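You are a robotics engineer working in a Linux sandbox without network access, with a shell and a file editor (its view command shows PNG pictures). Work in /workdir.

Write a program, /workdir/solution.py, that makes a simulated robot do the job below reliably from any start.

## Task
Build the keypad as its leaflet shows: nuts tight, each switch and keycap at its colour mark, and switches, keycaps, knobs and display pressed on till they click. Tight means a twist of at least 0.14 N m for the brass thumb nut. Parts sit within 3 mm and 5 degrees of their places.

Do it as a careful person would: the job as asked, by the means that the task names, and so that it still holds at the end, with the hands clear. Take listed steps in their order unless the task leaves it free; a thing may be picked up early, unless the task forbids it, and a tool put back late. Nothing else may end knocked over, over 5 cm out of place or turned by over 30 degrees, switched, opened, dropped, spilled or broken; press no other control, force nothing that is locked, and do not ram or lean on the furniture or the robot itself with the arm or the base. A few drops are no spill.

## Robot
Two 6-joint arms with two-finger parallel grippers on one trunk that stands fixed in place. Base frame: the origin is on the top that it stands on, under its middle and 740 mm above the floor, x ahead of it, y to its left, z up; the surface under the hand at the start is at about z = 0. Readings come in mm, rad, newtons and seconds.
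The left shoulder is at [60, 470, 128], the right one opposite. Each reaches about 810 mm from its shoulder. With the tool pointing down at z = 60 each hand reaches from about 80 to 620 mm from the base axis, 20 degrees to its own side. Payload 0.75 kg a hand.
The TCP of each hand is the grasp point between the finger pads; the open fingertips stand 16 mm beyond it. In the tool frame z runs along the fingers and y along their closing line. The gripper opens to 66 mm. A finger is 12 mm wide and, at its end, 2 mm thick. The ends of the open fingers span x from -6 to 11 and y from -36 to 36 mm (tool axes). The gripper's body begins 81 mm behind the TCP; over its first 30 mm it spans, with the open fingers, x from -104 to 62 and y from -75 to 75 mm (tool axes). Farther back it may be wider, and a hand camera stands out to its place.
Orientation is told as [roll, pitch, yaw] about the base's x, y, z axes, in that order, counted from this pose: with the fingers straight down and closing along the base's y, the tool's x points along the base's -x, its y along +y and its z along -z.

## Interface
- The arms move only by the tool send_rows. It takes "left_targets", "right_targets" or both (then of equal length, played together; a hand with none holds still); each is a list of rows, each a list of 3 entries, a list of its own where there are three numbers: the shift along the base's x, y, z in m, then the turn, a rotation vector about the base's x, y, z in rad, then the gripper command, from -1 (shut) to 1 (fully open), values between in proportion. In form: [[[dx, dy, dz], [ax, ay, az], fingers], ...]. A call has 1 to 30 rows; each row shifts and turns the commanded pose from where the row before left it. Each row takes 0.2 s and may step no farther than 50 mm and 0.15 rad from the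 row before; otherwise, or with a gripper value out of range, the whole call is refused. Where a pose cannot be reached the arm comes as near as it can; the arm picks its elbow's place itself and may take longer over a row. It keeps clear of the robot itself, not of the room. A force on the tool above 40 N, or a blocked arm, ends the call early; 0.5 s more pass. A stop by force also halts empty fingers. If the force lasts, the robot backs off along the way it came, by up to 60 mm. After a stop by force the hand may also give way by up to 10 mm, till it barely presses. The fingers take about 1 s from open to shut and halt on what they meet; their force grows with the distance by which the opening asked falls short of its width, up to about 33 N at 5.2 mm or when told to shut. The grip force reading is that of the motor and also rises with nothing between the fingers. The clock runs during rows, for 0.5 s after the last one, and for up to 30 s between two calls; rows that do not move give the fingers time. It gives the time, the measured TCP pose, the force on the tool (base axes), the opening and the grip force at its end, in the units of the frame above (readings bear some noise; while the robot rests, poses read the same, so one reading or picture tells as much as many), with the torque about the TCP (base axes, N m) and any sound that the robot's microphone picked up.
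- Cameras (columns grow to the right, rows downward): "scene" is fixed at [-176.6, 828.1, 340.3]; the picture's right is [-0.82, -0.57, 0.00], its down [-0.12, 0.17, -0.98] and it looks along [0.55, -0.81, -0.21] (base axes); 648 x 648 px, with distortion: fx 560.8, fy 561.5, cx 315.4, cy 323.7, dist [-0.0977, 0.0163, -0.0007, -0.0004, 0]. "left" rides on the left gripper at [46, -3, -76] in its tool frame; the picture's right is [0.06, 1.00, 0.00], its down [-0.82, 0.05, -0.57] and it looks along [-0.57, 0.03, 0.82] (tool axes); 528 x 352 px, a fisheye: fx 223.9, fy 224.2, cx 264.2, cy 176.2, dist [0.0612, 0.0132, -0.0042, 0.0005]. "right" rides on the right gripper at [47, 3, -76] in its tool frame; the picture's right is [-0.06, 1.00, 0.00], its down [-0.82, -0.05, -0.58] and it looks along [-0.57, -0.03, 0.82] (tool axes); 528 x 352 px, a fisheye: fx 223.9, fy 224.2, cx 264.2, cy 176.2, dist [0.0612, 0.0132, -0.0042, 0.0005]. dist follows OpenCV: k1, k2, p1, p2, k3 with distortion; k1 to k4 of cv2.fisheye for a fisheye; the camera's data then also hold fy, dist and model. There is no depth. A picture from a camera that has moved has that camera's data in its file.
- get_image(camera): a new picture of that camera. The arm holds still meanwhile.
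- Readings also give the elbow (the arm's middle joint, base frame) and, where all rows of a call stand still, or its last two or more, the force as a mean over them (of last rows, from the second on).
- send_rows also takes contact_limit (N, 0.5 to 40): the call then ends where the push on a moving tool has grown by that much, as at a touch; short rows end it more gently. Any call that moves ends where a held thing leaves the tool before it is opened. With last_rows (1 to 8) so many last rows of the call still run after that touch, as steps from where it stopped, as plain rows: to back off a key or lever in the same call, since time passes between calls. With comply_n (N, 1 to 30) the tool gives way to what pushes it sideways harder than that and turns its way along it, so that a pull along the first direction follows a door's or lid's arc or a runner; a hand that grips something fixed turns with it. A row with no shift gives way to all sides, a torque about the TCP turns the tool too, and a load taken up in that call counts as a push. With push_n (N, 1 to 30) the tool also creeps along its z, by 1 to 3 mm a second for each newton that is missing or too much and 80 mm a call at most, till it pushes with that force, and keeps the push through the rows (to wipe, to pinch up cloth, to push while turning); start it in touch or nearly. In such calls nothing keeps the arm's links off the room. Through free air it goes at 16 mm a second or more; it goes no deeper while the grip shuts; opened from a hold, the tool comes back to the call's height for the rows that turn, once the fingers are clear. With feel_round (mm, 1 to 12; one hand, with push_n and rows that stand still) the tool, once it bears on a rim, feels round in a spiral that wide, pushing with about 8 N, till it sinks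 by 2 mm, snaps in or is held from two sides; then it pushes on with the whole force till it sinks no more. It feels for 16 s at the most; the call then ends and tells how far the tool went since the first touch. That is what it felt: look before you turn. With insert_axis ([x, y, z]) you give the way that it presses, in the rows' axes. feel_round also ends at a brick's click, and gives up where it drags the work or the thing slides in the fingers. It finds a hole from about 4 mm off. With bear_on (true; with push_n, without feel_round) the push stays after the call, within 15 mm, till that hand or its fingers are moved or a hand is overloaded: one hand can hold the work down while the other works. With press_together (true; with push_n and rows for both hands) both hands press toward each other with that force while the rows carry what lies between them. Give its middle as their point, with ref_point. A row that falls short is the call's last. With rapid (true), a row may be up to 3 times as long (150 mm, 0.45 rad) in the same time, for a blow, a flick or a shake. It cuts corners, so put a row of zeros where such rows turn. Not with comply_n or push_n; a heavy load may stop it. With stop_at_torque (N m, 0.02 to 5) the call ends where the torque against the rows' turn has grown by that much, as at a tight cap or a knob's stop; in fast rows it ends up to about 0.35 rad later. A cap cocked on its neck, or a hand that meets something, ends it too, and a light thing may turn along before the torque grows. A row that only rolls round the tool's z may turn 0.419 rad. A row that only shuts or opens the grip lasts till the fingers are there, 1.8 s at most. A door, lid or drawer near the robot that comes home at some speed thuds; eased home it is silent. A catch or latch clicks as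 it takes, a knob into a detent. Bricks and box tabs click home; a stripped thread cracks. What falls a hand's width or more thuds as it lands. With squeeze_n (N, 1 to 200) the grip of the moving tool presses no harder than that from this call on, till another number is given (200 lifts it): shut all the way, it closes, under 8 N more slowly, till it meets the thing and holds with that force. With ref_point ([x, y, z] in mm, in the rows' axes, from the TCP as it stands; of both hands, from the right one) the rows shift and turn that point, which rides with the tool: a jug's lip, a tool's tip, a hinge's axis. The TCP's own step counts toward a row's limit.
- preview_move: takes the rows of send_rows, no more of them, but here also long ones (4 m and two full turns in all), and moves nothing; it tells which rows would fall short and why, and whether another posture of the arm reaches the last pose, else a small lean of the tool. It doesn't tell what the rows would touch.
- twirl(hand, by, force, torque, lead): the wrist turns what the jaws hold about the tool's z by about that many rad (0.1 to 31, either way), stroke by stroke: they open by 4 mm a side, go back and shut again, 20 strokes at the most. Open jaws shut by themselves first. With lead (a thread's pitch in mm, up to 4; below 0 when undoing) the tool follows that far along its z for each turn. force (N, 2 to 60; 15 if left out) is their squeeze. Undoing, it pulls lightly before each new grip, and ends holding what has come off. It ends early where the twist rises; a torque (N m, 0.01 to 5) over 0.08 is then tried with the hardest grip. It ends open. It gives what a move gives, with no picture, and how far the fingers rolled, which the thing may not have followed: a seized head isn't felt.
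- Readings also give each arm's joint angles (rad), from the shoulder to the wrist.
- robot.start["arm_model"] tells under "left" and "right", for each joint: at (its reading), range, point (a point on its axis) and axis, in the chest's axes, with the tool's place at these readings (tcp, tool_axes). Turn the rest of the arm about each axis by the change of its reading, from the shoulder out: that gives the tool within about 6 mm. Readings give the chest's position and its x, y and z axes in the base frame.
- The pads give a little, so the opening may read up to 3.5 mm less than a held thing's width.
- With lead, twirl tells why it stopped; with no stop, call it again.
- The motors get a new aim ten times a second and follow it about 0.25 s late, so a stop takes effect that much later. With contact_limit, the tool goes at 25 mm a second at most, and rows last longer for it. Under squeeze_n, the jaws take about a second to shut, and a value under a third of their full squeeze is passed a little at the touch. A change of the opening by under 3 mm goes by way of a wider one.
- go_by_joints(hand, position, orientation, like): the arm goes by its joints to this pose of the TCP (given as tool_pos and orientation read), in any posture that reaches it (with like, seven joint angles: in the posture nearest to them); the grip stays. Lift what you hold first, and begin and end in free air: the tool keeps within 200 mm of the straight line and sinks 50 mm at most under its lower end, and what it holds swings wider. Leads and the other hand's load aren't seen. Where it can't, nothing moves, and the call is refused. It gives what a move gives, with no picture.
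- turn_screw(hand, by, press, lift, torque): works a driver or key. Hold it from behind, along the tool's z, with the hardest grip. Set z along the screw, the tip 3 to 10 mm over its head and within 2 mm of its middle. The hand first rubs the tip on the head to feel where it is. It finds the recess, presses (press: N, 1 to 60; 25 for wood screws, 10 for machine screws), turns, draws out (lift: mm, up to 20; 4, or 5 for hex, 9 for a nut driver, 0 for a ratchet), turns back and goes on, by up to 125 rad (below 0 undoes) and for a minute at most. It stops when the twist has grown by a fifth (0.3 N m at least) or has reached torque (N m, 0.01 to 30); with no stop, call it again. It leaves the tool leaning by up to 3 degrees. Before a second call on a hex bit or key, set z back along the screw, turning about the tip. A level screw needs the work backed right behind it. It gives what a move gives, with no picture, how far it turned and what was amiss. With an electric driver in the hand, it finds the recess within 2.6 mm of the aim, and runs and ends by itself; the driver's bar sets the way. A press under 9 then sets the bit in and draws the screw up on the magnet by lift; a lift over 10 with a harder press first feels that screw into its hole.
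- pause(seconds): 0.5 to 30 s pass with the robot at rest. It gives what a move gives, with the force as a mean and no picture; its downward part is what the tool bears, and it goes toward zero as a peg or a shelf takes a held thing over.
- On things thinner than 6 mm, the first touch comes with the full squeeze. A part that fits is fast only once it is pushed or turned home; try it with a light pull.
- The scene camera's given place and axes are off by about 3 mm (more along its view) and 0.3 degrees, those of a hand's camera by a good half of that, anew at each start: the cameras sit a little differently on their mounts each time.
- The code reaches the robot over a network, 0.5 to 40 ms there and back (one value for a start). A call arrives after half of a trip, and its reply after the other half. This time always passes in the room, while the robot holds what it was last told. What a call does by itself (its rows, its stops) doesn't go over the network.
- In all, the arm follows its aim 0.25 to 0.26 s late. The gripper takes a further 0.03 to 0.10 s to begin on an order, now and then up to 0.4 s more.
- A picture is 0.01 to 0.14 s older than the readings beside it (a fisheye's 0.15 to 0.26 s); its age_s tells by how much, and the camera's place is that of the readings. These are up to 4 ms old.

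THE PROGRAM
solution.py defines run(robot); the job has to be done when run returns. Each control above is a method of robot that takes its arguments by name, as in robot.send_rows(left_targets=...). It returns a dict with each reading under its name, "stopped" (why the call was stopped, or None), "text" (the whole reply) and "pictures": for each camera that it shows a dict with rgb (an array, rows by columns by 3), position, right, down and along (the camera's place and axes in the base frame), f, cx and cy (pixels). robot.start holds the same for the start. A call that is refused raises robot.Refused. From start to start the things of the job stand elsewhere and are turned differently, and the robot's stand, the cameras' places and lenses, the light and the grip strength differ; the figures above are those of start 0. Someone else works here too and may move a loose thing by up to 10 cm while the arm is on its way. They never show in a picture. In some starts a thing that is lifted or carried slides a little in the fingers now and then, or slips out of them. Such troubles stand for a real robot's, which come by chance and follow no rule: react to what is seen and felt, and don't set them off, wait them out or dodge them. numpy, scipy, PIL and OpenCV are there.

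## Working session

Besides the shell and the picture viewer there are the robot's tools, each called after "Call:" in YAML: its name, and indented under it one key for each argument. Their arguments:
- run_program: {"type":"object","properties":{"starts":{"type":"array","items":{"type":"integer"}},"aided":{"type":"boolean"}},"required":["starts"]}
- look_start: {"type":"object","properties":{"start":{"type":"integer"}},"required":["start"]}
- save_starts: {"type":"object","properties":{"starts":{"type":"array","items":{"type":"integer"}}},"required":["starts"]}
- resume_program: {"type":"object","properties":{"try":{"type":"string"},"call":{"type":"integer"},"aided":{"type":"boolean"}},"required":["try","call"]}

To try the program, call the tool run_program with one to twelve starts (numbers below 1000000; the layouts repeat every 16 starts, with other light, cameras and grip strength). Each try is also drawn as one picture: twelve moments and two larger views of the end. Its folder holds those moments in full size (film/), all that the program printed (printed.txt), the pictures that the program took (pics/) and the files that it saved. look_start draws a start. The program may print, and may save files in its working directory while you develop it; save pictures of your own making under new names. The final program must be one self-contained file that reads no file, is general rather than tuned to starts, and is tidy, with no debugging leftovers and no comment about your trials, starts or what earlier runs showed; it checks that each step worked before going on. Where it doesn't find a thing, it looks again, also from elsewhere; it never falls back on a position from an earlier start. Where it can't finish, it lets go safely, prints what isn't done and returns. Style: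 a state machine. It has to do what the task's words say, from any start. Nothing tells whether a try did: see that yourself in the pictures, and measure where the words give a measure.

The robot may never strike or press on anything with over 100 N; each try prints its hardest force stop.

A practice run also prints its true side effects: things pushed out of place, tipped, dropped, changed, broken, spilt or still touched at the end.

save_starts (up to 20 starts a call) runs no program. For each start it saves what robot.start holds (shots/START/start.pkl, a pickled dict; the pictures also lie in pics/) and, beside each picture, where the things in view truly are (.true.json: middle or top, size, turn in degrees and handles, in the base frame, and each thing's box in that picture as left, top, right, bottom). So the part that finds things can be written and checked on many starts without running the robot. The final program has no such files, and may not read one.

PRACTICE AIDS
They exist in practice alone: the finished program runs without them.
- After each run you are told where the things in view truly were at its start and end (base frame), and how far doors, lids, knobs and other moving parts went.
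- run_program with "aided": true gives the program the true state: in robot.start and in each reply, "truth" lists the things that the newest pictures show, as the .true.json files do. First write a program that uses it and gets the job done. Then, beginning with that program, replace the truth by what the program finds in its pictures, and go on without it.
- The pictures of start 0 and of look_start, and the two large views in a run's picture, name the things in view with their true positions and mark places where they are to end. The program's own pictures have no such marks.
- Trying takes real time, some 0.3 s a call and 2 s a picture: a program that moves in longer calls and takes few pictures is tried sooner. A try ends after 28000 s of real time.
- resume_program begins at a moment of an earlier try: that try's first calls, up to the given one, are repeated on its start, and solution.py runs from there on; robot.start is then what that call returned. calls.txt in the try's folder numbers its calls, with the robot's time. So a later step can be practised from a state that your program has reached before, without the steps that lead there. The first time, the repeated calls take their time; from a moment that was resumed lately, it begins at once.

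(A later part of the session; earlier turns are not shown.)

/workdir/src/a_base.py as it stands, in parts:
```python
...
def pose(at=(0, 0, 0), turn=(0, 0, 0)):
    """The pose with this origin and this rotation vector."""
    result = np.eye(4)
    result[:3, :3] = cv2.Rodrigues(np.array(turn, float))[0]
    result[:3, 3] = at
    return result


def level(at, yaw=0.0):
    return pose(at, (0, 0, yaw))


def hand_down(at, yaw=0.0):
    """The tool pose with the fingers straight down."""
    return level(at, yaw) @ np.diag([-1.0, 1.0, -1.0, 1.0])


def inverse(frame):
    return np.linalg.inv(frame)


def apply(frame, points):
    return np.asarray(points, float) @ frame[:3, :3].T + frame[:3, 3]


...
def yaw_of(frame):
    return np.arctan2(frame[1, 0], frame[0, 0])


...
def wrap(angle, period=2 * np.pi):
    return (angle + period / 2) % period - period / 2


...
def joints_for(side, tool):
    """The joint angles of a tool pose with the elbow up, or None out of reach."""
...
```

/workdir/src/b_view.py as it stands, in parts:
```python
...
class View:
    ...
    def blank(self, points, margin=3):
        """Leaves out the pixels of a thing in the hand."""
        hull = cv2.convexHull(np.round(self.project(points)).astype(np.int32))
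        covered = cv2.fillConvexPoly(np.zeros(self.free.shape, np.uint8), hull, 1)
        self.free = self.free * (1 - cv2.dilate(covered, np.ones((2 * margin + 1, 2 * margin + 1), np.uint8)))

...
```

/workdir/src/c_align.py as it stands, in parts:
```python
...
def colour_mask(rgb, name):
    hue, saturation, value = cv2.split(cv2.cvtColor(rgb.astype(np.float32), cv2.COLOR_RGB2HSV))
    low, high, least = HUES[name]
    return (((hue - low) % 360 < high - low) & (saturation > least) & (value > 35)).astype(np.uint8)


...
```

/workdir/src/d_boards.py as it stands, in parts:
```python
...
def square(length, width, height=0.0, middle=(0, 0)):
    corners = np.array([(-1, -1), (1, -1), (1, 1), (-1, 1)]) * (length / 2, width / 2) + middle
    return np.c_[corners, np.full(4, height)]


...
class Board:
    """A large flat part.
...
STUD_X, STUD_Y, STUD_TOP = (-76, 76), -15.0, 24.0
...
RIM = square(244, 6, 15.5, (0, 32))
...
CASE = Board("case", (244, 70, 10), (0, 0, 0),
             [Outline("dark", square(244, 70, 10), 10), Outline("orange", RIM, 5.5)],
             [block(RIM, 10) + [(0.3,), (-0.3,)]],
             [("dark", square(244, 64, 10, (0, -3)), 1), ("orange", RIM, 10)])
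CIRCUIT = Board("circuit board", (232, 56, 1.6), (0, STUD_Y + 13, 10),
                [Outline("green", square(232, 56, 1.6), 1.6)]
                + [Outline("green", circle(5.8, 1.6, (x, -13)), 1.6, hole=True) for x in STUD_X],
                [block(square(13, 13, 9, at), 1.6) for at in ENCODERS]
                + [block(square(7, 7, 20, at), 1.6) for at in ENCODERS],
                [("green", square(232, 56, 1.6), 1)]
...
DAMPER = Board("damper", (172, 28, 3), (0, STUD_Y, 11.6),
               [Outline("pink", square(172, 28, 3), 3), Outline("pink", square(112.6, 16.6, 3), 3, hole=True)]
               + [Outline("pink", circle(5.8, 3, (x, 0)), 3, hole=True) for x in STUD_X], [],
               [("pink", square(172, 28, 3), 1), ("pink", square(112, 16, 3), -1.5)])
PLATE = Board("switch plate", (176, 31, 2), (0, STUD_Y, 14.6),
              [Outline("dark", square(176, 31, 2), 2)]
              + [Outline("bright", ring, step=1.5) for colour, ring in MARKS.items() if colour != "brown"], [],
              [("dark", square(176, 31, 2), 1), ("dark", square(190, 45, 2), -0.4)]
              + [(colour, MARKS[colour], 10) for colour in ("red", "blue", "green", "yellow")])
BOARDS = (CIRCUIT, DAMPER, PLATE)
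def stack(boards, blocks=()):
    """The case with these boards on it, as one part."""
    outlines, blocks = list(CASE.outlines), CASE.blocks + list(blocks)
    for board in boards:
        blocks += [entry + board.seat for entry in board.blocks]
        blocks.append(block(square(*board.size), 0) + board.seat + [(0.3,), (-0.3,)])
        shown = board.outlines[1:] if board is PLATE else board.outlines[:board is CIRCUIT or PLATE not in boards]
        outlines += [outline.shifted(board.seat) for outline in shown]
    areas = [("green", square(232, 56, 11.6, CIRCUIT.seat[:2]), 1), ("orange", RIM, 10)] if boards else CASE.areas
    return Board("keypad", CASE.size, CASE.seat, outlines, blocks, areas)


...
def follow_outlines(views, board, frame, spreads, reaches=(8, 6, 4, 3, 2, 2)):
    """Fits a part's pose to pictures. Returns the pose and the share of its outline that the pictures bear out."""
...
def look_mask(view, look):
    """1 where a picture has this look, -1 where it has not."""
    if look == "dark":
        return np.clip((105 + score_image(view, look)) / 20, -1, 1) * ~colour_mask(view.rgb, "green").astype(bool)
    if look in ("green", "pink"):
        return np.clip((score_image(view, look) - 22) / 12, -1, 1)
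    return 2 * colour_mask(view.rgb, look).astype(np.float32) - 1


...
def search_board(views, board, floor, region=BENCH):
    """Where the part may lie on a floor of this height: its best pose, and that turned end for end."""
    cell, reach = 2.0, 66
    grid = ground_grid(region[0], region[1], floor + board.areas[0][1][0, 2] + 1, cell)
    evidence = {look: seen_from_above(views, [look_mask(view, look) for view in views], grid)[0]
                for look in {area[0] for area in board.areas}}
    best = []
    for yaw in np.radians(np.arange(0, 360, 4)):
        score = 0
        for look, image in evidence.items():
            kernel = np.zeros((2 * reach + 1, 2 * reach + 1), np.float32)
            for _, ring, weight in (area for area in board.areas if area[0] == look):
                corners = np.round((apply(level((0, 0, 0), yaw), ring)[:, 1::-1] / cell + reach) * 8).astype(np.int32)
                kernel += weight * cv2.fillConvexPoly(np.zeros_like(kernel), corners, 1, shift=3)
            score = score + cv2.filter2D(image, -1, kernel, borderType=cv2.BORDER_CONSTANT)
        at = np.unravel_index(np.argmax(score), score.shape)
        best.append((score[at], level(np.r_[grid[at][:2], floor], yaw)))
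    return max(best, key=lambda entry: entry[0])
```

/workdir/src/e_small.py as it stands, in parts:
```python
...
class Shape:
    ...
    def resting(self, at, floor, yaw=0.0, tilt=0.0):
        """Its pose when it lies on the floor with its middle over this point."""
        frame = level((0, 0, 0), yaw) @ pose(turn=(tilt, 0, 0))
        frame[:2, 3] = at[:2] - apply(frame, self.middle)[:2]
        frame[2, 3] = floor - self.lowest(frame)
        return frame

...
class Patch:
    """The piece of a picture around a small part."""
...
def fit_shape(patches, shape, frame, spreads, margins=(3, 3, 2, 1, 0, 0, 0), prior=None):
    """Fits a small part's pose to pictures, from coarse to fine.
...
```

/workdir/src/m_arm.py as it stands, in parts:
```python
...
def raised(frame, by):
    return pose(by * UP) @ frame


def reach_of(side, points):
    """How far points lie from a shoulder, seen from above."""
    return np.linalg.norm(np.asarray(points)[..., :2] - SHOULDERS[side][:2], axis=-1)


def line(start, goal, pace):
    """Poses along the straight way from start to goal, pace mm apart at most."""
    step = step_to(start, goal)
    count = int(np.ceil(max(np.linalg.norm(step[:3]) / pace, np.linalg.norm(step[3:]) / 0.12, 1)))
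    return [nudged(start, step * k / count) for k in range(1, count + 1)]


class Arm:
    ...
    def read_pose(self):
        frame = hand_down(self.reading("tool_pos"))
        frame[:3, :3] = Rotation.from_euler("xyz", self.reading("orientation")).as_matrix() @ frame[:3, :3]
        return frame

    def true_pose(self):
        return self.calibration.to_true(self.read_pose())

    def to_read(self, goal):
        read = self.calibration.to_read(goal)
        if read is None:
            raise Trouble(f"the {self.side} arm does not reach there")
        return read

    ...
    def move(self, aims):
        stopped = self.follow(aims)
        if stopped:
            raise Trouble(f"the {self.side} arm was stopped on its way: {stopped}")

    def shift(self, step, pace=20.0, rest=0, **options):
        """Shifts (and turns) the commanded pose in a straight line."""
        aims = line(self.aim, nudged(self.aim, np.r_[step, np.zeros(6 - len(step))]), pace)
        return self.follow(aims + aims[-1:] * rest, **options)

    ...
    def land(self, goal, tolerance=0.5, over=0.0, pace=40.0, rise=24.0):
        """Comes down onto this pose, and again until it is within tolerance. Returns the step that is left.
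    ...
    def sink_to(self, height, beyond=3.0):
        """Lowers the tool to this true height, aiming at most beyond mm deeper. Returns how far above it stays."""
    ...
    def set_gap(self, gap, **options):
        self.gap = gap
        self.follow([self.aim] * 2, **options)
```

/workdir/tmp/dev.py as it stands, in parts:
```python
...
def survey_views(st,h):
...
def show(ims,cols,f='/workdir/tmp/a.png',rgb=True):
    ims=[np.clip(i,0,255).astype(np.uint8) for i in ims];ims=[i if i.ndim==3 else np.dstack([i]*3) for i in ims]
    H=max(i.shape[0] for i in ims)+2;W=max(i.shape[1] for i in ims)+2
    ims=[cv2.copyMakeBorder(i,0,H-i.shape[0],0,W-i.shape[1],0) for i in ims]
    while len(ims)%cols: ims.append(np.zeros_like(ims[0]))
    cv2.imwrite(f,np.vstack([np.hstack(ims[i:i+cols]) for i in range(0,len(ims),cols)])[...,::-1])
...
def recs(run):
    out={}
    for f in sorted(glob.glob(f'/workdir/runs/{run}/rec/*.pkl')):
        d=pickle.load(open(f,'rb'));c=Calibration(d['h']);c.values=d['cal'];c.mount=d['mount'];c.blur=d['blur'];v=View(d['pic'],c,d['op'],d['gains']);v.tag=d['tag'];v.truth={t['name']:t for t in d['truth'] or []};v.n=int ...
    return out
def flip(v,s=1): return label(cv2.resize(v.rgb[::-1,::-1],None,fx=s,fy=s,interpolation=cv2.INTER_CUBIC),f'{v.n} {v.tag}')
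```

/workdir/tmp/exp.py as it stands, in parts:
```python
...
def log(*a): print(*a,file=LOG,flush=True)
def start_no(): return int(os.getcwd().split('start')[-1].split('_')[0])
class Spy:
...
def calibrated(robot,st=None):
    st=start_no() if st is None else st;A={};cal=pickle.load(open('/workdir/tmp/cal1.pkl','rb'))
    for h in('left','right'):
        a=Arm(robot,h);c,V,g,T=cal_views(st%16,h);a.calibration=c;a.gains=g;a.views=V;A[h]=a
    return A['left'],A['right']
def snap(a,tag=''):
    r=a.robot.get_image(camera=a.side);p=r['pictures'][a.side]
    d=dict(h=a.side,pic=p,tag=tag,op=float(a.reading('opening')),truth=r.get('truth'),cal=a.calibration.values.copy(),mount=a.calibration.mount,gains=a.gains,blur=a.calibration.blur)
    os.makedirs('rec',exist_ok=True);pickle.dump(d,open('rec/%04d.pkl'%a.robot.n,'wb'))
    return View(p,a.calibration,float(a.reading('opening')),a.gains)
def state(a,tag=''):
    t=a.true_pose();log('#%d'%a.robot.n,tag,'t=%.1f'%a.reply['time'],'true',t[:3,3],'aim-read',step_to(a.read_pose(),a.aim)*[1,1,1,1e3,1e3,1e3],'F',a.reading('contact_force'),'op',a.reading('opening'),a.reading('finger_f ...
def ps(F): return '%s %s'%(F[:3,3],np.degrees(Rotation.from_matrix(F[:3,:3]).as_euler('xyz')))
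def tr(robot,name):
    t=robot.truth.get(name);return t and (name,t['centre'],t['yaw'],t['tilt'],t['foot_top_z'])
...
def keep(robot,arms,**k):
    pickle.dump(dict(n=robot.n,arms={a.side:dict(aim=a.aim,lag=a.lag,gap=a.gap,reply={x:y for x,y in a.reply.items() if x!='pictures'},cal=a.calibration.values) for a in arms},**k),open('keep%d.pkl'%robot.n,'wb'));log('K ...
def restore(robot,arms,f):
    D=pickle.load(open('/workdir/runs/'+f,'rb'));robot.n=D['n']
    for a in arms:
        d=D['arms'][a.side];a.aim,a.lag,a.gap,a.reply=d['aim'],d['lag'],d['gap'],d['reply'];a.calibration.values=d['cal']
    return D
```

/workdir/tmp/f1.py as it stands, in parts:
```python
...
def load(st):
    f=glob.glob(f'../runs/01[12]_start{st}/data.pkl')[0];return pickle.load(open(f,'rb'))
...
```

View /workdir/tmp/a.png

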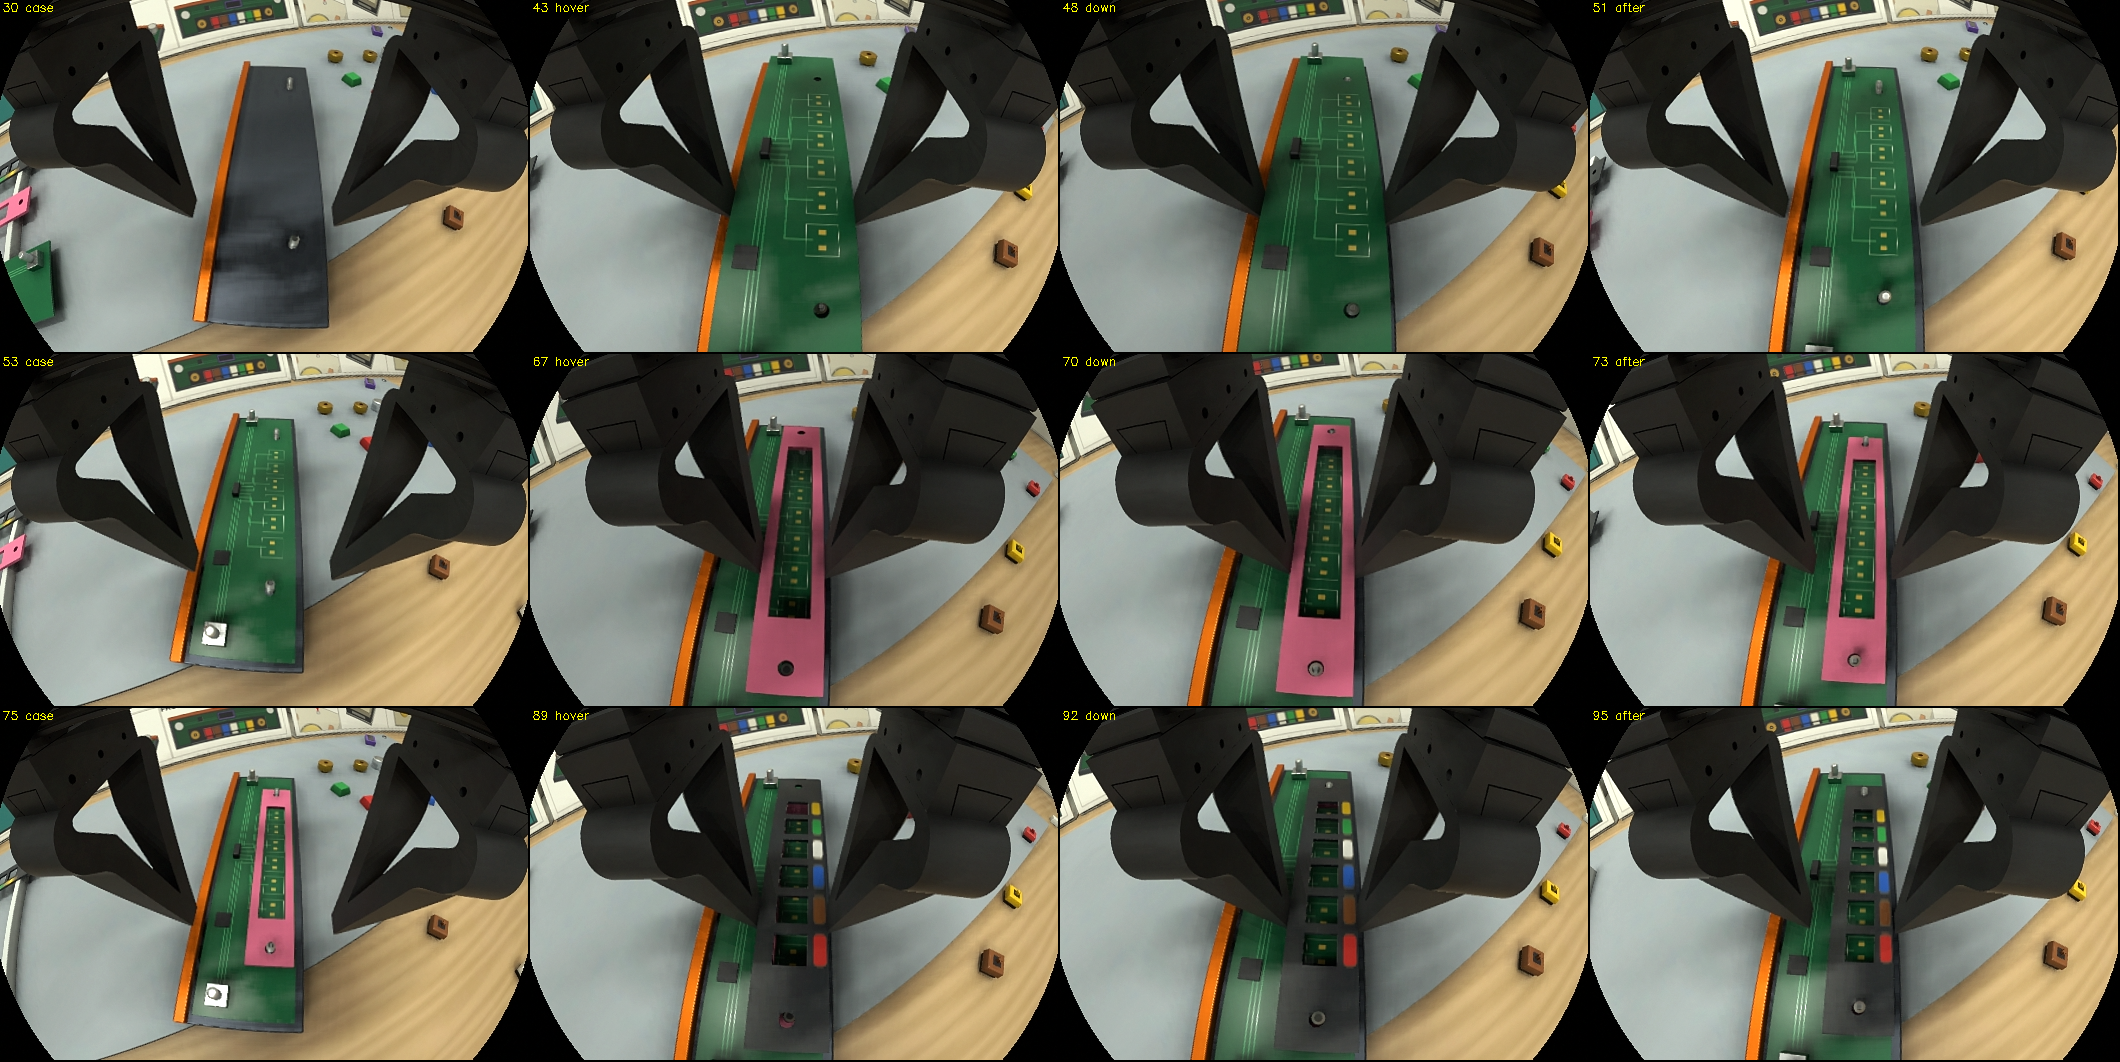

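```bash
cd /workdir
cat >> tmp/exp.py <<'E'
def grip_pose(at,yaw):
    "fingertips' middle at this point"
    return hand_down(at,yaw)@pose((-FINGER_MIDDLE,0,-FINGERTIP))
LEVEL=[5,5,2,.003,.003,.05]
N={'case':'keypad case','circuit board':'keypad circuit board','switch plate':'switch plate','damper':'damper frame'}
def fit_small(views,S,f,spreads,margins,prior=None):
    m=apply(f,S.middle);return fit_shape([Patch(v,m,np.linalg.norm(S.size)/2+10) for v in views],S,f,spreads,margins,prior)
def j6(a,T): 
    j=joints_for(a.side,T);return 9 if j is None else j[5]
def pick(R,S,at,floor,yaw,tip,width,period=np.pi/2,pre=None):
    f=S.resting(np.array(at,float),floor,np.radians(yaw));w=1 if S.period else 0
    k=min(np.arange(0,6.2,period),key=lambda k:abs(j6(R,f@grip_pose((0,0,tip),k))));G=grip_pose((0,0,tip),k)
    R.gap=width+16;R.go(raised(f@G,45),over=75);v1=snap(R,'look')
    f=fit_small([v1],S,f,[8,8,0,0,0,.3*w],(6,6,5,3,2,1,0));log('look',ps(f))
    R.land(raised(f@G,S.height+2-tip),1.5);v2=snap(R,'pre')
    f=fit_small([v1,v2],S,f,[3,3,3,0,0,.2*w],(2,1,0,0));log('pre',ps(f))
    R.land(raised(f@G,3),1.0);R.sink_to((f@G)[2,3]);R.set_gap(0);state(R,'shut');held=inverse(R.true_pose())@f
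    R.shift((0,0,40));v=snap(R,'held');H=fit_small([v],S,v.tool@held,[2,2,1.5,.05,.05,.1*w],(2,1,1,0,0,0));log('held',ps(inverse(v.tool@held)@H),'in tool',ps(inverse(v.tool)@H))
    return inverse(v.tool)@H
E
cat > solution.py <<'E'
exec(open('/workdir/tmp/exp.py').read())
def run(robot):
    robot=Spy(robot);L,R=calibrated(robot);st=start_no()
    F=restore(robot,(L,R),'015_start2/keep95.pkl')['F'];F[2,3]=8
    L.gap=66;L.go(hand_down((300,330,150)),over=100)
    K=stack(BOARDS);y=yaw_of(F)
    V=[]
    for x,k in ((-50,0),(50,np.pi)):
        R.go(F@grip_pose((x,-10,70),k),over=110);V.append(snap(R,'stack'))
    sc,F=search_board(V,K,8,np.array([F[:2,3]-160,F[:2,3]+160]));log('search',sc,ps(F))
    for v in V: log(ps(follow_outlines([v],K,F,[5,5,5,.03,.03,.05])[0]))
    F,q=follow_outlines(V,K,F,[5,5,5,.01,.01,.05]);log('case',ps(F),q)
    S=SHAPES['nut'];held=pick(R,S,(405-4,-168-1),8,0,3.6,19.6,period=.3)
    G=grip_pose((0,0,3.6),0);held=inverse(G)@pose(apply(G@held,(0,0,0)))
    site=pose((-76,STUD_Y,STUD_TOP))
    goal=lambda h: raised(F@site@level((0,0,0),np.pi)@inverse(held),h)
    R.go(goal(20),over=80);v=snap(R,'over');v.blank(apply(v.tool@held,S.corners));F,q=follow_outlines([v],K,F,[3,3,3,.005,.005,.02],(6,4,3,2,2));log('case',ps(F),q)
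    m=R.land(goal(3),.5);state(R,'hover');v=snap(R,'hover');v.blank(apply(v.tool@held,S.corners));F2,q=follow_outlines([v],K,F,[3,3,3,.005,.005,.02],(4,3,2,2));log('case',ps(F2),q,'nut',ps(inverse(F2@site)@v.tool@held))
    keep(robot,(L,R),F=F,held=held)
    robot.verbose=True
    def nut(): log([(t['centre'],t['yaw'],t['tilt'],t['foot_top_z']) for t in pickle.load(open('rec/%04d.pkl'%robot.n,'rb'))['truth'] if 'nut' in t['name'] or 'case' in t['name']])
    for i in range(4):
        R.shift((0,0,-3),3,rest=1);state(R,'down');log('h',(inverse(F@site)@R.true_pose()@held)[:3,3])
    snap(R,'down');nut();keep(robot,(L,R),F=F,held=held)
    for i in range(3):
        R.reply=robot.twirl(hand='right',by=6.3,force=15,torque=.16,lead=.8);state(R,'twirled');snap(R,'twirled');nut()
E
```

```text
(no output)
```

Call:
resume_program:
  try: "015_start2"
  call: 95
  aided: true

```text
start 2: the program crashed; ended at 181 s after 16 calls; force stops 0; side effects: kp nut0 is still touched; picture: runs/016_start2/film.png
truly, at the start (base frame, mm): keypad case middle [275.0, 1.0, 20.0], turned -88.0 degrees; keypad circuit board middle [256.0, 281.0, 29.0], turned -88.0 degrees; damper frame middle [337.0, 284.0, 22.0], turned -88.0 degrees; switch plate middle [401.0, 286.0, 21.0], turned -88.0 degrees; brass thumb nut middle [405.0, -168.0, 15.0], turned 97.0 degrees; brass thumb nut middle [391.0, -222.0, 15.0], turned -88.0 degrees; red key switch middle [229.0, -314.0, 15.0], turned 103.0 degrees; brown key switch middle [176.0, -125.0, 7.0], turned 34.0 degrees; blue key switch middle [41.0, -315.0, 7.0], turned -144.0 degrees; white key switch middle [87.0, -187.0, 7.0], turned -8.0 degrees; green key switch middle [284.0, -352.0, 15.0], turned -88.0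 degrees; yellow key switch middle [198.0, -198.0, 7.0], turned 116.0 degrees; red keycap middle [320.0, -170.0, 13.0], turned -101.0 degrees; brown keycap middle [338.0, -354.0, 13.0], turned -88.0 degrees; blue keycap middle [301.0, -269.0, 13.0], turned -39.0 degrees; white keycap middle [215.0, -483.0, 5.0], turned -72.0 degrees
truly, at the end (base frame, mm): keypad case middle [295.0, -19.0, 20.0], turned -29.0 degrees; keypad circuit board middle [295.0, -21.0, 29.0], turned -29.0 degrees; damper frame middle [295.0, -20.0, 29.0], turned 146.0 degrees; switch plate middle [288.0, -30.0, 31.0], turned -28.0 degrees; brass thumb nut middle [400.0, -173.0, 40.0], turned 98.0 degrees; brass thumb nut middle [391.0, -222.0, 15.0], turned -88.0 degrees; red key switch middle [229.0, -314.0, 15.0], turned 103.0 degrees; brown key switch middle [176.0, -125.0, 7.0], turned 34.0 degrees; blue key switch middle [41.0, -315.0, 7.0], turned -144.0 degrees; white key switch middle [87.0, -187.0, 7.0], turned -8.0 degrees; green key switch middle [284.0, -352.0, 15.0], turned -88.0 degrees; yellow key switch middle [198.0, -198.0, 7.0], turned 116.0 degrees; red keycap middle [320.0, -170.0, 13.0], turned -101.0 degrees; brown keycap middle [338.0, -354.0, 13.0], turned -88.0 degrees; blue keycap middle [301.0, -269.0, 13.0], turned -39.0 degrees; white keycap middle [215.0, -483.0, 5.0], turned -72.0 degrees
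Traceback (most recent call last):
  File "solution.py", line 17, in run
    R.go(goal(20),over=80);v=snap(R,'over');v.blank(apply(v.tool@held,S.corners));F,q=follow_outlines([v],K,F,[3,3,3,.005,.005,.02],(6,4,3,2,2));log('case',ps(F),q)
    ~~~~^^^^^^^^^^^^^^^^^^
  File "/workdir/src/m_arm.py", line 117, in go
    self.move(self.way_to(self.to_read(goal), over, pace))
                          ~~~~~~~~~~~~^^^^^^
  File "/workdir/src/m_arm.py", line 56, in to_read
    raise Trouble(f"the {self.side} arm does not reach there")
<run_path>.Trouble: the right arm does not reach there
```

```bash
cd /workdir; cut -c1-230 runs/016_start2/log.txt; sed -n '1,3p;27,32p;93,96p' runs/015_start2/calls.txt; echo; sed -n '27,32p;93,98p' runs/016_start2/calls.txt; cd tmp; python -c "
from dev import *
show([flip(v) for v in recs('016_start2').values()],3)"
```

```text
search 3.610419 [ 453.21 -104.62    8.  ] [   0.    0. -140.]
[ 454.71 -103.92    7.95] [   0.2     0.1  -140.98]
[ 452.38 -104.49    8.11] [  -0.     -0.02 -140.28]
case [ 454.49 -104.02    7.91] [   0.      0.04 -141.09] 0.03861003861003861
look [ 398.6  -169.04    8.  ] [0. 0. 0.]
pre [ 398.63 -168.79    8.36] [0. 0. 0.]
#109 shut t=179.9 true [ 400.72 -167.7    27.46] aim-read [ 0.45  3.03  0.93 -0.37  1.45 -0.59] F [-0.8 -0.8  2.4] op 18.6 32.7 
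held [ 1.25  0.43 -0.84] [-0.03  0.71  0.02] in tool [ 1.03 -0.04 19.94] [-179.9    -0.68 -145.66]
1 7.9 s send_rows
2 8.0 s get_image
3 10.2 s send_rows
27 46.9 s send_rows
28 47.0 s get_image
29 50.7 s send_rows
30 50.7 s get_image
31 53.9 s send_rows
32 53.9 s get_image
93 147.6 s send_rows
94 148.5 s send_rows
95 148.5 s get_image

27 46.9 s send_rows
28 47.0 s get_image
29 50.7 s send_rows
30 50.7 s get_image
31 53.9 s send_rows
32 53.9 s get_image
93 147.6 s send_rows
94 148.5 s send_rows
95 148.5 s get_image
96 152.8 s send_rows
97 157.0 s send_rows
98 157.0 s get_image
```

View /workdir/tmp/a.png

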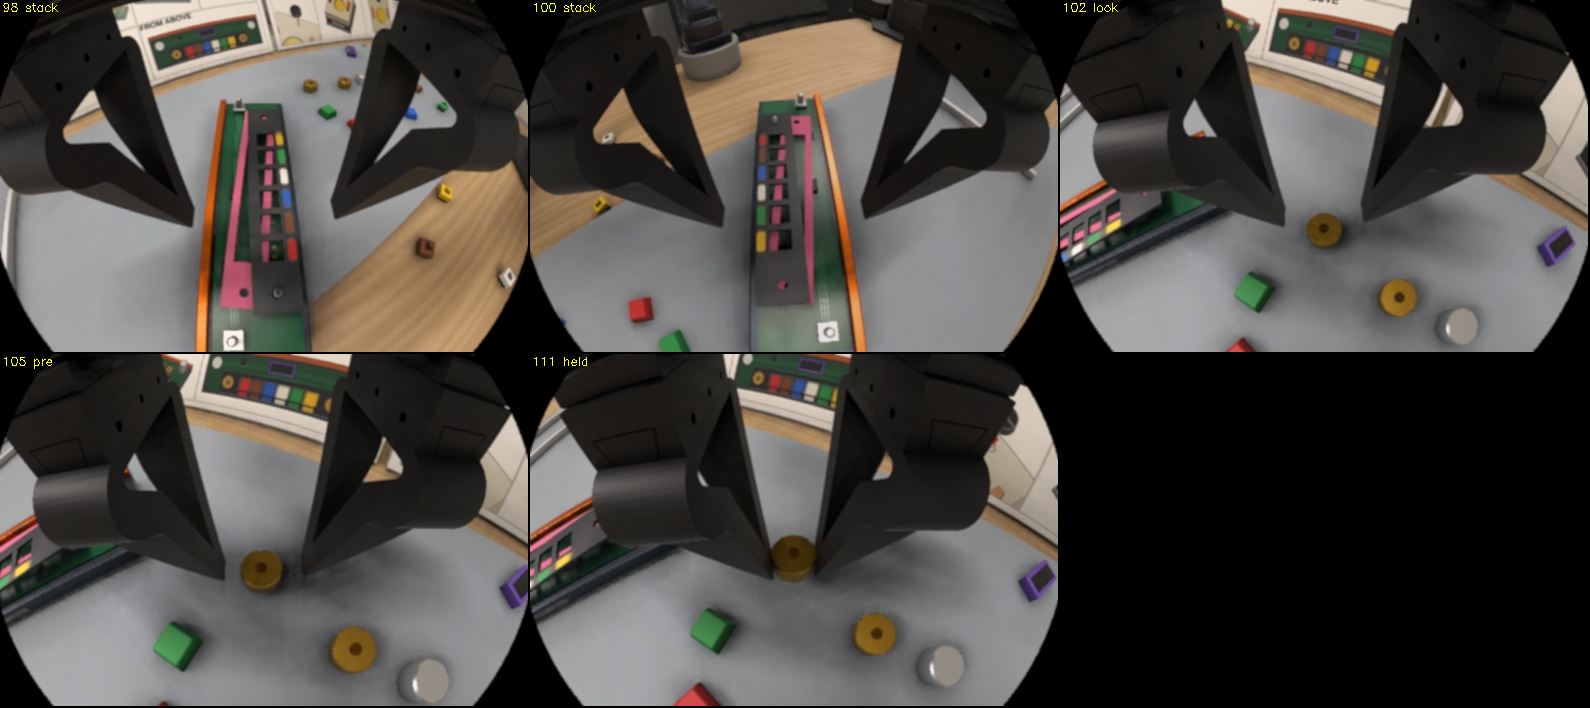

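```bash
cd /workdir
python - <<'E'
s=open('src/d_boards.py').read()
s=s.replace('''    return 2 * colour_mask(view.rgb, look).astype(np.float32) - 1''','''    return 1.2 * cv2.dilate(colour_mask(view.rgb, look), np.ones((3, 3), np.uint8)).astype(np.float32) - 0.2''')
s=s.replace('''    areas = [("green", square(232, 56, 11.6, CIRCUIT.seat[:2]), 1), ("orange", RIM, 10)] if boards else CASE.areas
    return Board("keypad", CASE.size, CASE.seat, outlines, blocks, areas)''','''    areas = [("green", square(232, 56, 11.6, CIRCUIT.seat[:2]), 1), ("orange", RIM, 10),
             ("green", square(*PLATE.size, PLATE.seat[:2]), -1)]
    return Board("keypad", CASE.size, CASE.seat, outlines, blocks, areas if boards else CASE.areas)''')
s=s.replace('''    """Where the part may lie on a floor of this height: its best pose, and that turned end for end."""''','''    """The score and the pose of the best match for a part that lies on a floor of this height."""''')
s=s.replace('"""1 where a picture has this look, -1 where it has not."""','"""1 where a picture has this look, below 0 where it has not."""')
open('src/d_boards.py','w').write(s)
E
cat >> tmp/exp.py <<'E'
def exp_case(robot,L):
    sc,F=search_board(L.views,CASE,8,np.array([(60,-250),(560,250)]));F,q=follow_outlines(L.views,CASE,F,LEVEL)
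    y0=yaw_of(F);y1=np.radians(-28);y1=y0+wrap(y1-y0,np.pi);goal=level((300,-20,8),y1)
    k=min((0,np.pi),key=lambda k:max(abs(j6(L,hand_down(f[:3,3]+(0,0,30),yaw_of(f)+k))) for f in (F,goal)))
    G=grip_pose((0,32,10.8),k)
    L.go(raised(F@G,60),over=95);v=snap(L,'case');F,q=follow_outlines([v],CASE,F,LEVEL);F=level(np.r_[F[:2,3],8],yaw_of(F))
    L.gap=24;L.land(raised(F@G,8),1.5);L.sink_to((F@G)[2,3]);L.set_gap(0);L.shift((0,0,35),6)
    L.move(line(L.aim,raised(L.to_read(goal@G),32),15));L.shift((0,0,-35),5,rest=1);L.set_gap(24);L.shift((0,0,60));v=snap(L,'after')
    F,q=follow_outlines([v],CASE,goal,LEVEL,(16,12,8,6,4,3,2,2));F[2,3]=8;return F
def exp_boards(robot,L,F):
    placed=[]
    for B in BOARDS:
        sc,P=search_board(L.views,B,20,np.array([(60,100),(560,450)]));P,q=follow_outlines(L.views,B,P,LEVEL)
        if B is DAMPER and np.sin(yaw_of(P))>0: P=P@level((0,0,0),np.pi)
        seat=F@pose(B.seat)
        G,k=min([(grip_pose((-32*np.cos(k),0,-1.5),k),k) for k in (0,np.pi)],key=lambda o:reach_of('left',(seat@o[0])[:3,3]))
        L.gap=66;L.go(raised(seat@G@pose((40,0,0)),42),over=70);v=snap(L,'case')
        F,q=follow_outlines([v],stack(placed),F,LEVEL);F=level(F[:3,3],yaw_of(F));seat=F@pose(B.seat)
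        L.go(raised(P@G@pose((40,0,0)),40),over=80);v=snap(L,'board');P,q=follow_outlines([v],B,P,LEVEL);P=level(P[:3,3],yaw_of(P))
        L.gap=min(66,B.size[1]+14);L.land(raised(P@G,8),1.5);L.sink_to((P@G)[2,3]);L.set_gap(0);held=inverse(L.true_pose())@P
        L.go(raised(seat@inverse(held),35),over=80,pace=30);v=snap(L,'held')
        H,q=follow_outlines([v],B,v.tool@held,[2,2,2,.03,.03,.02],(6,4,3,2,2));held=inverse(v.tool)@H
        m=L.land(raised(seat@inverse(held),STUD_TOP-B.seat[2]+2.5),.5)
        v=snap(L,'hover');H,q=follow_outlines([v],B,v.tool@held,[1,1,1,.01,.01,.01],(3,2,2));log('hover',B.name,q,ps(inverse(seat)@H))
        log('sink',L.sink_to((seat@inverse(held))[2,3]+(9.5 if B is CIRCUIT else 3)));state(L)
        v=snap(L,'down');H,q=follow_outlines([v],B,v.tool@held,[1,1,1,.05,.05,.01],(6,4,3,2,2));log('down',q,ps(inverse(seat)@H))
        L.set_gap(min(66,B.size[1]+8));L.shift((0,0,40));placed.append(B);v=snap(L,'after');log('after',tr(robot,N[B.name]),tr(robot,N['case']))
    L.gap=66;L.go(hand_down((300,330,150)),over=100)
    return F
def exp_stack(R,F):
    K=stack(BOARDS);V=[]
    for x,k in ((-50,0),(50,np.pi)):
        R.go(F@grip_pose((x,-10,70),k),over=110);V.append(snap(R,'stack'))
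    sc,F=search_board(V,K,8,np.array([F[:2,3]-160,F[:2,3]+160]));log('search',sc,ps(F))
    for v in V: log(ps(follow_outlines([v],K,F,[5,5,5,.03,.03,.05])[0]))
    F,q=follow_outlines(V,K,F,[5,5,5,.01,.01,.05]);log('case',ps(F),q);return F
def truths(robot,*keys): log('  truth',[(t['name'][:9],t['centre'],t['yaw'],t['tilt'],t['foot_top_z']) for t in pickle.load(open('rec/%04d.pkl'%robot.n,'rb'))['truth'] if any(k in t['name'] for k in keys)])
def hover(R,S,held,F,site,h=3,blocks=()):
    "site: pose of the part at first contact, in the case frame"
    K=stack(BOARDS,blocks)
    if S.period: site=min((site@level((0,0,0),k) for k in np.arange(0,6.2,S.period)),key=lambda s:abs(wrap(yaw_of(s@inverse(held)@np.diag([-1,1,-1,1.]))-(0 if site[0,3]>0 else np.pi))))
    else: held=inverse(grip_pose((0,0,0),0));held[:3,3]=hover.at;site=site@level((0,0,0),0 if site[0,3]>0 else np.pi)
    goal=lambda h: raised(F@site@inverse(held),h)
    R.go(goal(20),over=80);v=snap(R,'over');v.blank(apply(v.tool@held,S.corners));F,q=follow_outlines([v],K,F,[3,3,3,.005,.005,.02],(6,4,3,2,2));log('case',ps(F),q)
    m=R.land(goal(h),.5);state(R,'hover');v=snap(R,'hover');v.blank(apply(v.tool@held,S.corners));F,q=follow_outlines([v],K,F,[3,3,3,.005,.005,.02],(4,3,2,2));log('case',ps(F),q,'part',ps(inverse(F@site)@v.tool@held))
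    return F,site,held
E
cat > solution.py <<'E'
exec(open('/workdir/tmp/exp.py').read())
def run(robot):
    robot=Spy(robot);L,R=calibrated(robot);st=start_no();T=survey_views(st,'right')[3]
    F=exp_boards(robot,L,exp_case(robot,L));F=exp_stack(R,F);keep(robot,(L,R),F=F)
    S=SHAPES['nut']
    for x,t in zip(STUD_X,[t for n,t in T.items() if 'nut' in n]):
        robot.verbose=False
        held=pick(R,S,np.array(t['centre'][:2])-(4,1),8,0,3.6,19.6,period=.3);hover.at=held[:3,3]
        F,site,held=hover(R,S,held,F,pose((x,STUD_Y,STUD_TOP)))
        robot.verbose=True
        for i in range(4):
            R.shift((0,0,-3),3,rest=1);state(R,'down');log('h',(inverse(F@site)@R.true_pose()@held)[:3,3])
        snap(R,'down');truths(robot,'nut','case')
        for i in range(3):
            R.reply=robot.twirl(hand='right',by=6.3 if x<0 else 15,force=15,torque=.16,lead=.8);state(R,'twirled');snap(R,'twirled');truths(robot,'nut','case')
        R.aim=R.read_pose();R.gap=30;R.shift((0,0,40));snap(R,'up');state(R)
E
```

```text
(no output)
```

Call:
run_program:
  starts: [2,8]
  aided: true

```text
start 2: the program ran to its end; ended at 398 s after 143 calls; force stops 0; side effects: none; picture: runs/017_start2/film.png
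truly, at the start (base frame, mm): keypad case middle [275.0, 1.0, 20.0], turned -88.0 degrees; keypad circuit board middle [256.0, 281.0, 29.0], turned -88.0 degrees; damper frame middle [337.0, 284.0, 22.0], turned -88.0 degrees; switch plate middle [401.0, 286.0, 21.0], turned -88.0 degrees; brass thumb nut middle [405.0, -168.0, 15.0], turned 97.0 degrees; brass thumb nut middle [391.0, -222.0, 15.0], turned -88.0 degrees; red key switch middle [229.0, -314.0, 15.0], turned 103.0 degrees; brown key switch middle [176.0, -125.0, 7.0], turned 34.0 degrees; blue key switch middle [41.0, -315.0, 7.0], turned -144.0 degrees; white key switch middle [87.0, -187.0, 7.0], turned -8.0 degrees; green key switch middle [284.0, -352.0, 15.0], turned -88.0 degrees; yellow key switch middle [198.0, -198.0, 7.0], turned 116.0 degrees; red keycap middle [320.0, -170.0, 13.0], turned -101.0 degrees; brown keycap middle [338.0, -354.0, 13.0], turned -88.0 degrees; blue keycap middle [301.0, -269.0, 13.0], turned -39.0 degrees; white keycap middle [215.0, -483.0, 5.0], turned -72.0 degrees
truly, at the end (base frame, mm): keypad case middle [300.0, -15.0, 20.0], turned -34.0 degrees; keypad circuit board middle [299.0, -17.0, 29.0], turned -34.0 degrees; damper frame middle [292.0, -27.0, 23.0], turned -34.0 degrees; switch plate middle [292.0, -28.0, 25.0], turned -34.0 degrees; brass thumb nut middle [241.0, 13.0, 33.0], turned -14.0 degrees; brass thumb nut middle [354.0, -70.0, 37.0], turned -83.0 degrees; red key switch middle [229.0, -314.0, 15.0], turned 103.0 degrees; brown key switch middle [176.0, -125.0, 7.0], turned 34.0 degrees; blue key switch middle [41.0, -315.0, 7.0], turned -144.0 degrees; white key switch middle [87.0, -187.0, 7.0], turned -8.0 degrees; green key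 switch middle [284.0, -352.0, 15.0], turned -88.0 degrees; yellow key switch middle [198.0, -198.0, 7.0], turned 116.0 degrees; red keycap middle [320.0, -170.0, 13.0], turned -101.0 degrees; brown keycap middle [338.0, -354.0, 13.0], turned -88.0 degrees; blue keycap middle [301.0, -269.0, 13.0], turned -39.0 degrees; white keycap middle [215.0, -483.0, 5.0], turned -72.0 degrees

start 8: the program ran to its end; ended at 334 s after 144 calls; force stops 0; side effects: none; picture: runs/017_start8/film.png
truly, at the start (base frame, mm): keypad case middle [411.0, 25.0, 20.0], turned 91.0 degrees; keypad circuit board middle [248.0, 290.0, 29.0], turned -90.0 degrees; damper frame middle [329.0, 290.0, 22.0], turned -90.0 degrees; switch plate middle [392.0, 290.0, 21.0], turned -90.0 degrees; brass thumb nut middle [412.0, -149.0, 15.0], turned -32.0 degrees; brass thumb nut middle [389.0, -231.0, 15.0], turned -108.0 degrees; red key switch middle [241.0, -309.0, 15.0], turned -72.0 degrees; brown key switch middle [157.0, -57.0, 7.0], turned -66.0 degrees; blue key switch middle [206.0, -442.0, 7.0], turned -85.0 degrees; white key switch middle [271.0, -253.0, 15.0], turned 30.0 degrees; green key switch middle [250.0, -389.0, 15.0], turned 136.0 degrees; yellow key switch middle [218.0, -160.0, 15.0], turned -57.0 degrees; red keycap middle [287.0, -189.0, 13.0], turned 65.0 degrees; brown keycap middle [307.0, -347.0, 13.0], turned -90.0 degrees; blue keycap middle [341.0, -247.0, 13.0], turned 102.0 degrees; white keycap middle [293.0, -419.0, 13.0], turned -55.0 degrees
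truly, at the end (base frame, mm): keypad case middle [291.0, -24.0, 20.0], turned 153.0 degrees; keypad circuit board middle [292.0, -22.0, 29.0], turned 153.0 degrees; damper frame middle [298.0, -10.0, 23.0], turned 153.0 degrees; switch plate middle [298.0, -11.0, 26.0], turned 153.0 degrees; brass thumb nut middle [370.0, 42.0, 18.0], turned -62.0 degrees; brass thumb nut middle [258.0, 63.0, 15.0], turned -161.0 degrees; red key switch middle [241.0, -309.0, 15.0], turned -72.0 degrees; brown key switch middle [157.0, -57.0, 7.0], turned -66.0 degrees; blue key switch middle [206.0, -442.0, 7.0], turned -85.0 degrees; white key switch middle [271.0, -253.0, 15.0], turned 30.0 degrees; green key switch middle [250.0, -389.0, 15.0], turned 136.0 degrees; yellow key switch middle [218.0, -160.0, 15.0], turned -57.0 degrees; red keycap middle [287.0, -189.0, 13.0], turned 65.0 degrees; brown keycap middle [307.0, -347.0, 13.0], turned -90.0 degrees; blue keycap middle [341.0, -247.0, 13.0], turned 102.0 degrees; white keycap middle [293.0, -419.0, 13.0], turned -55.0 degrees
```

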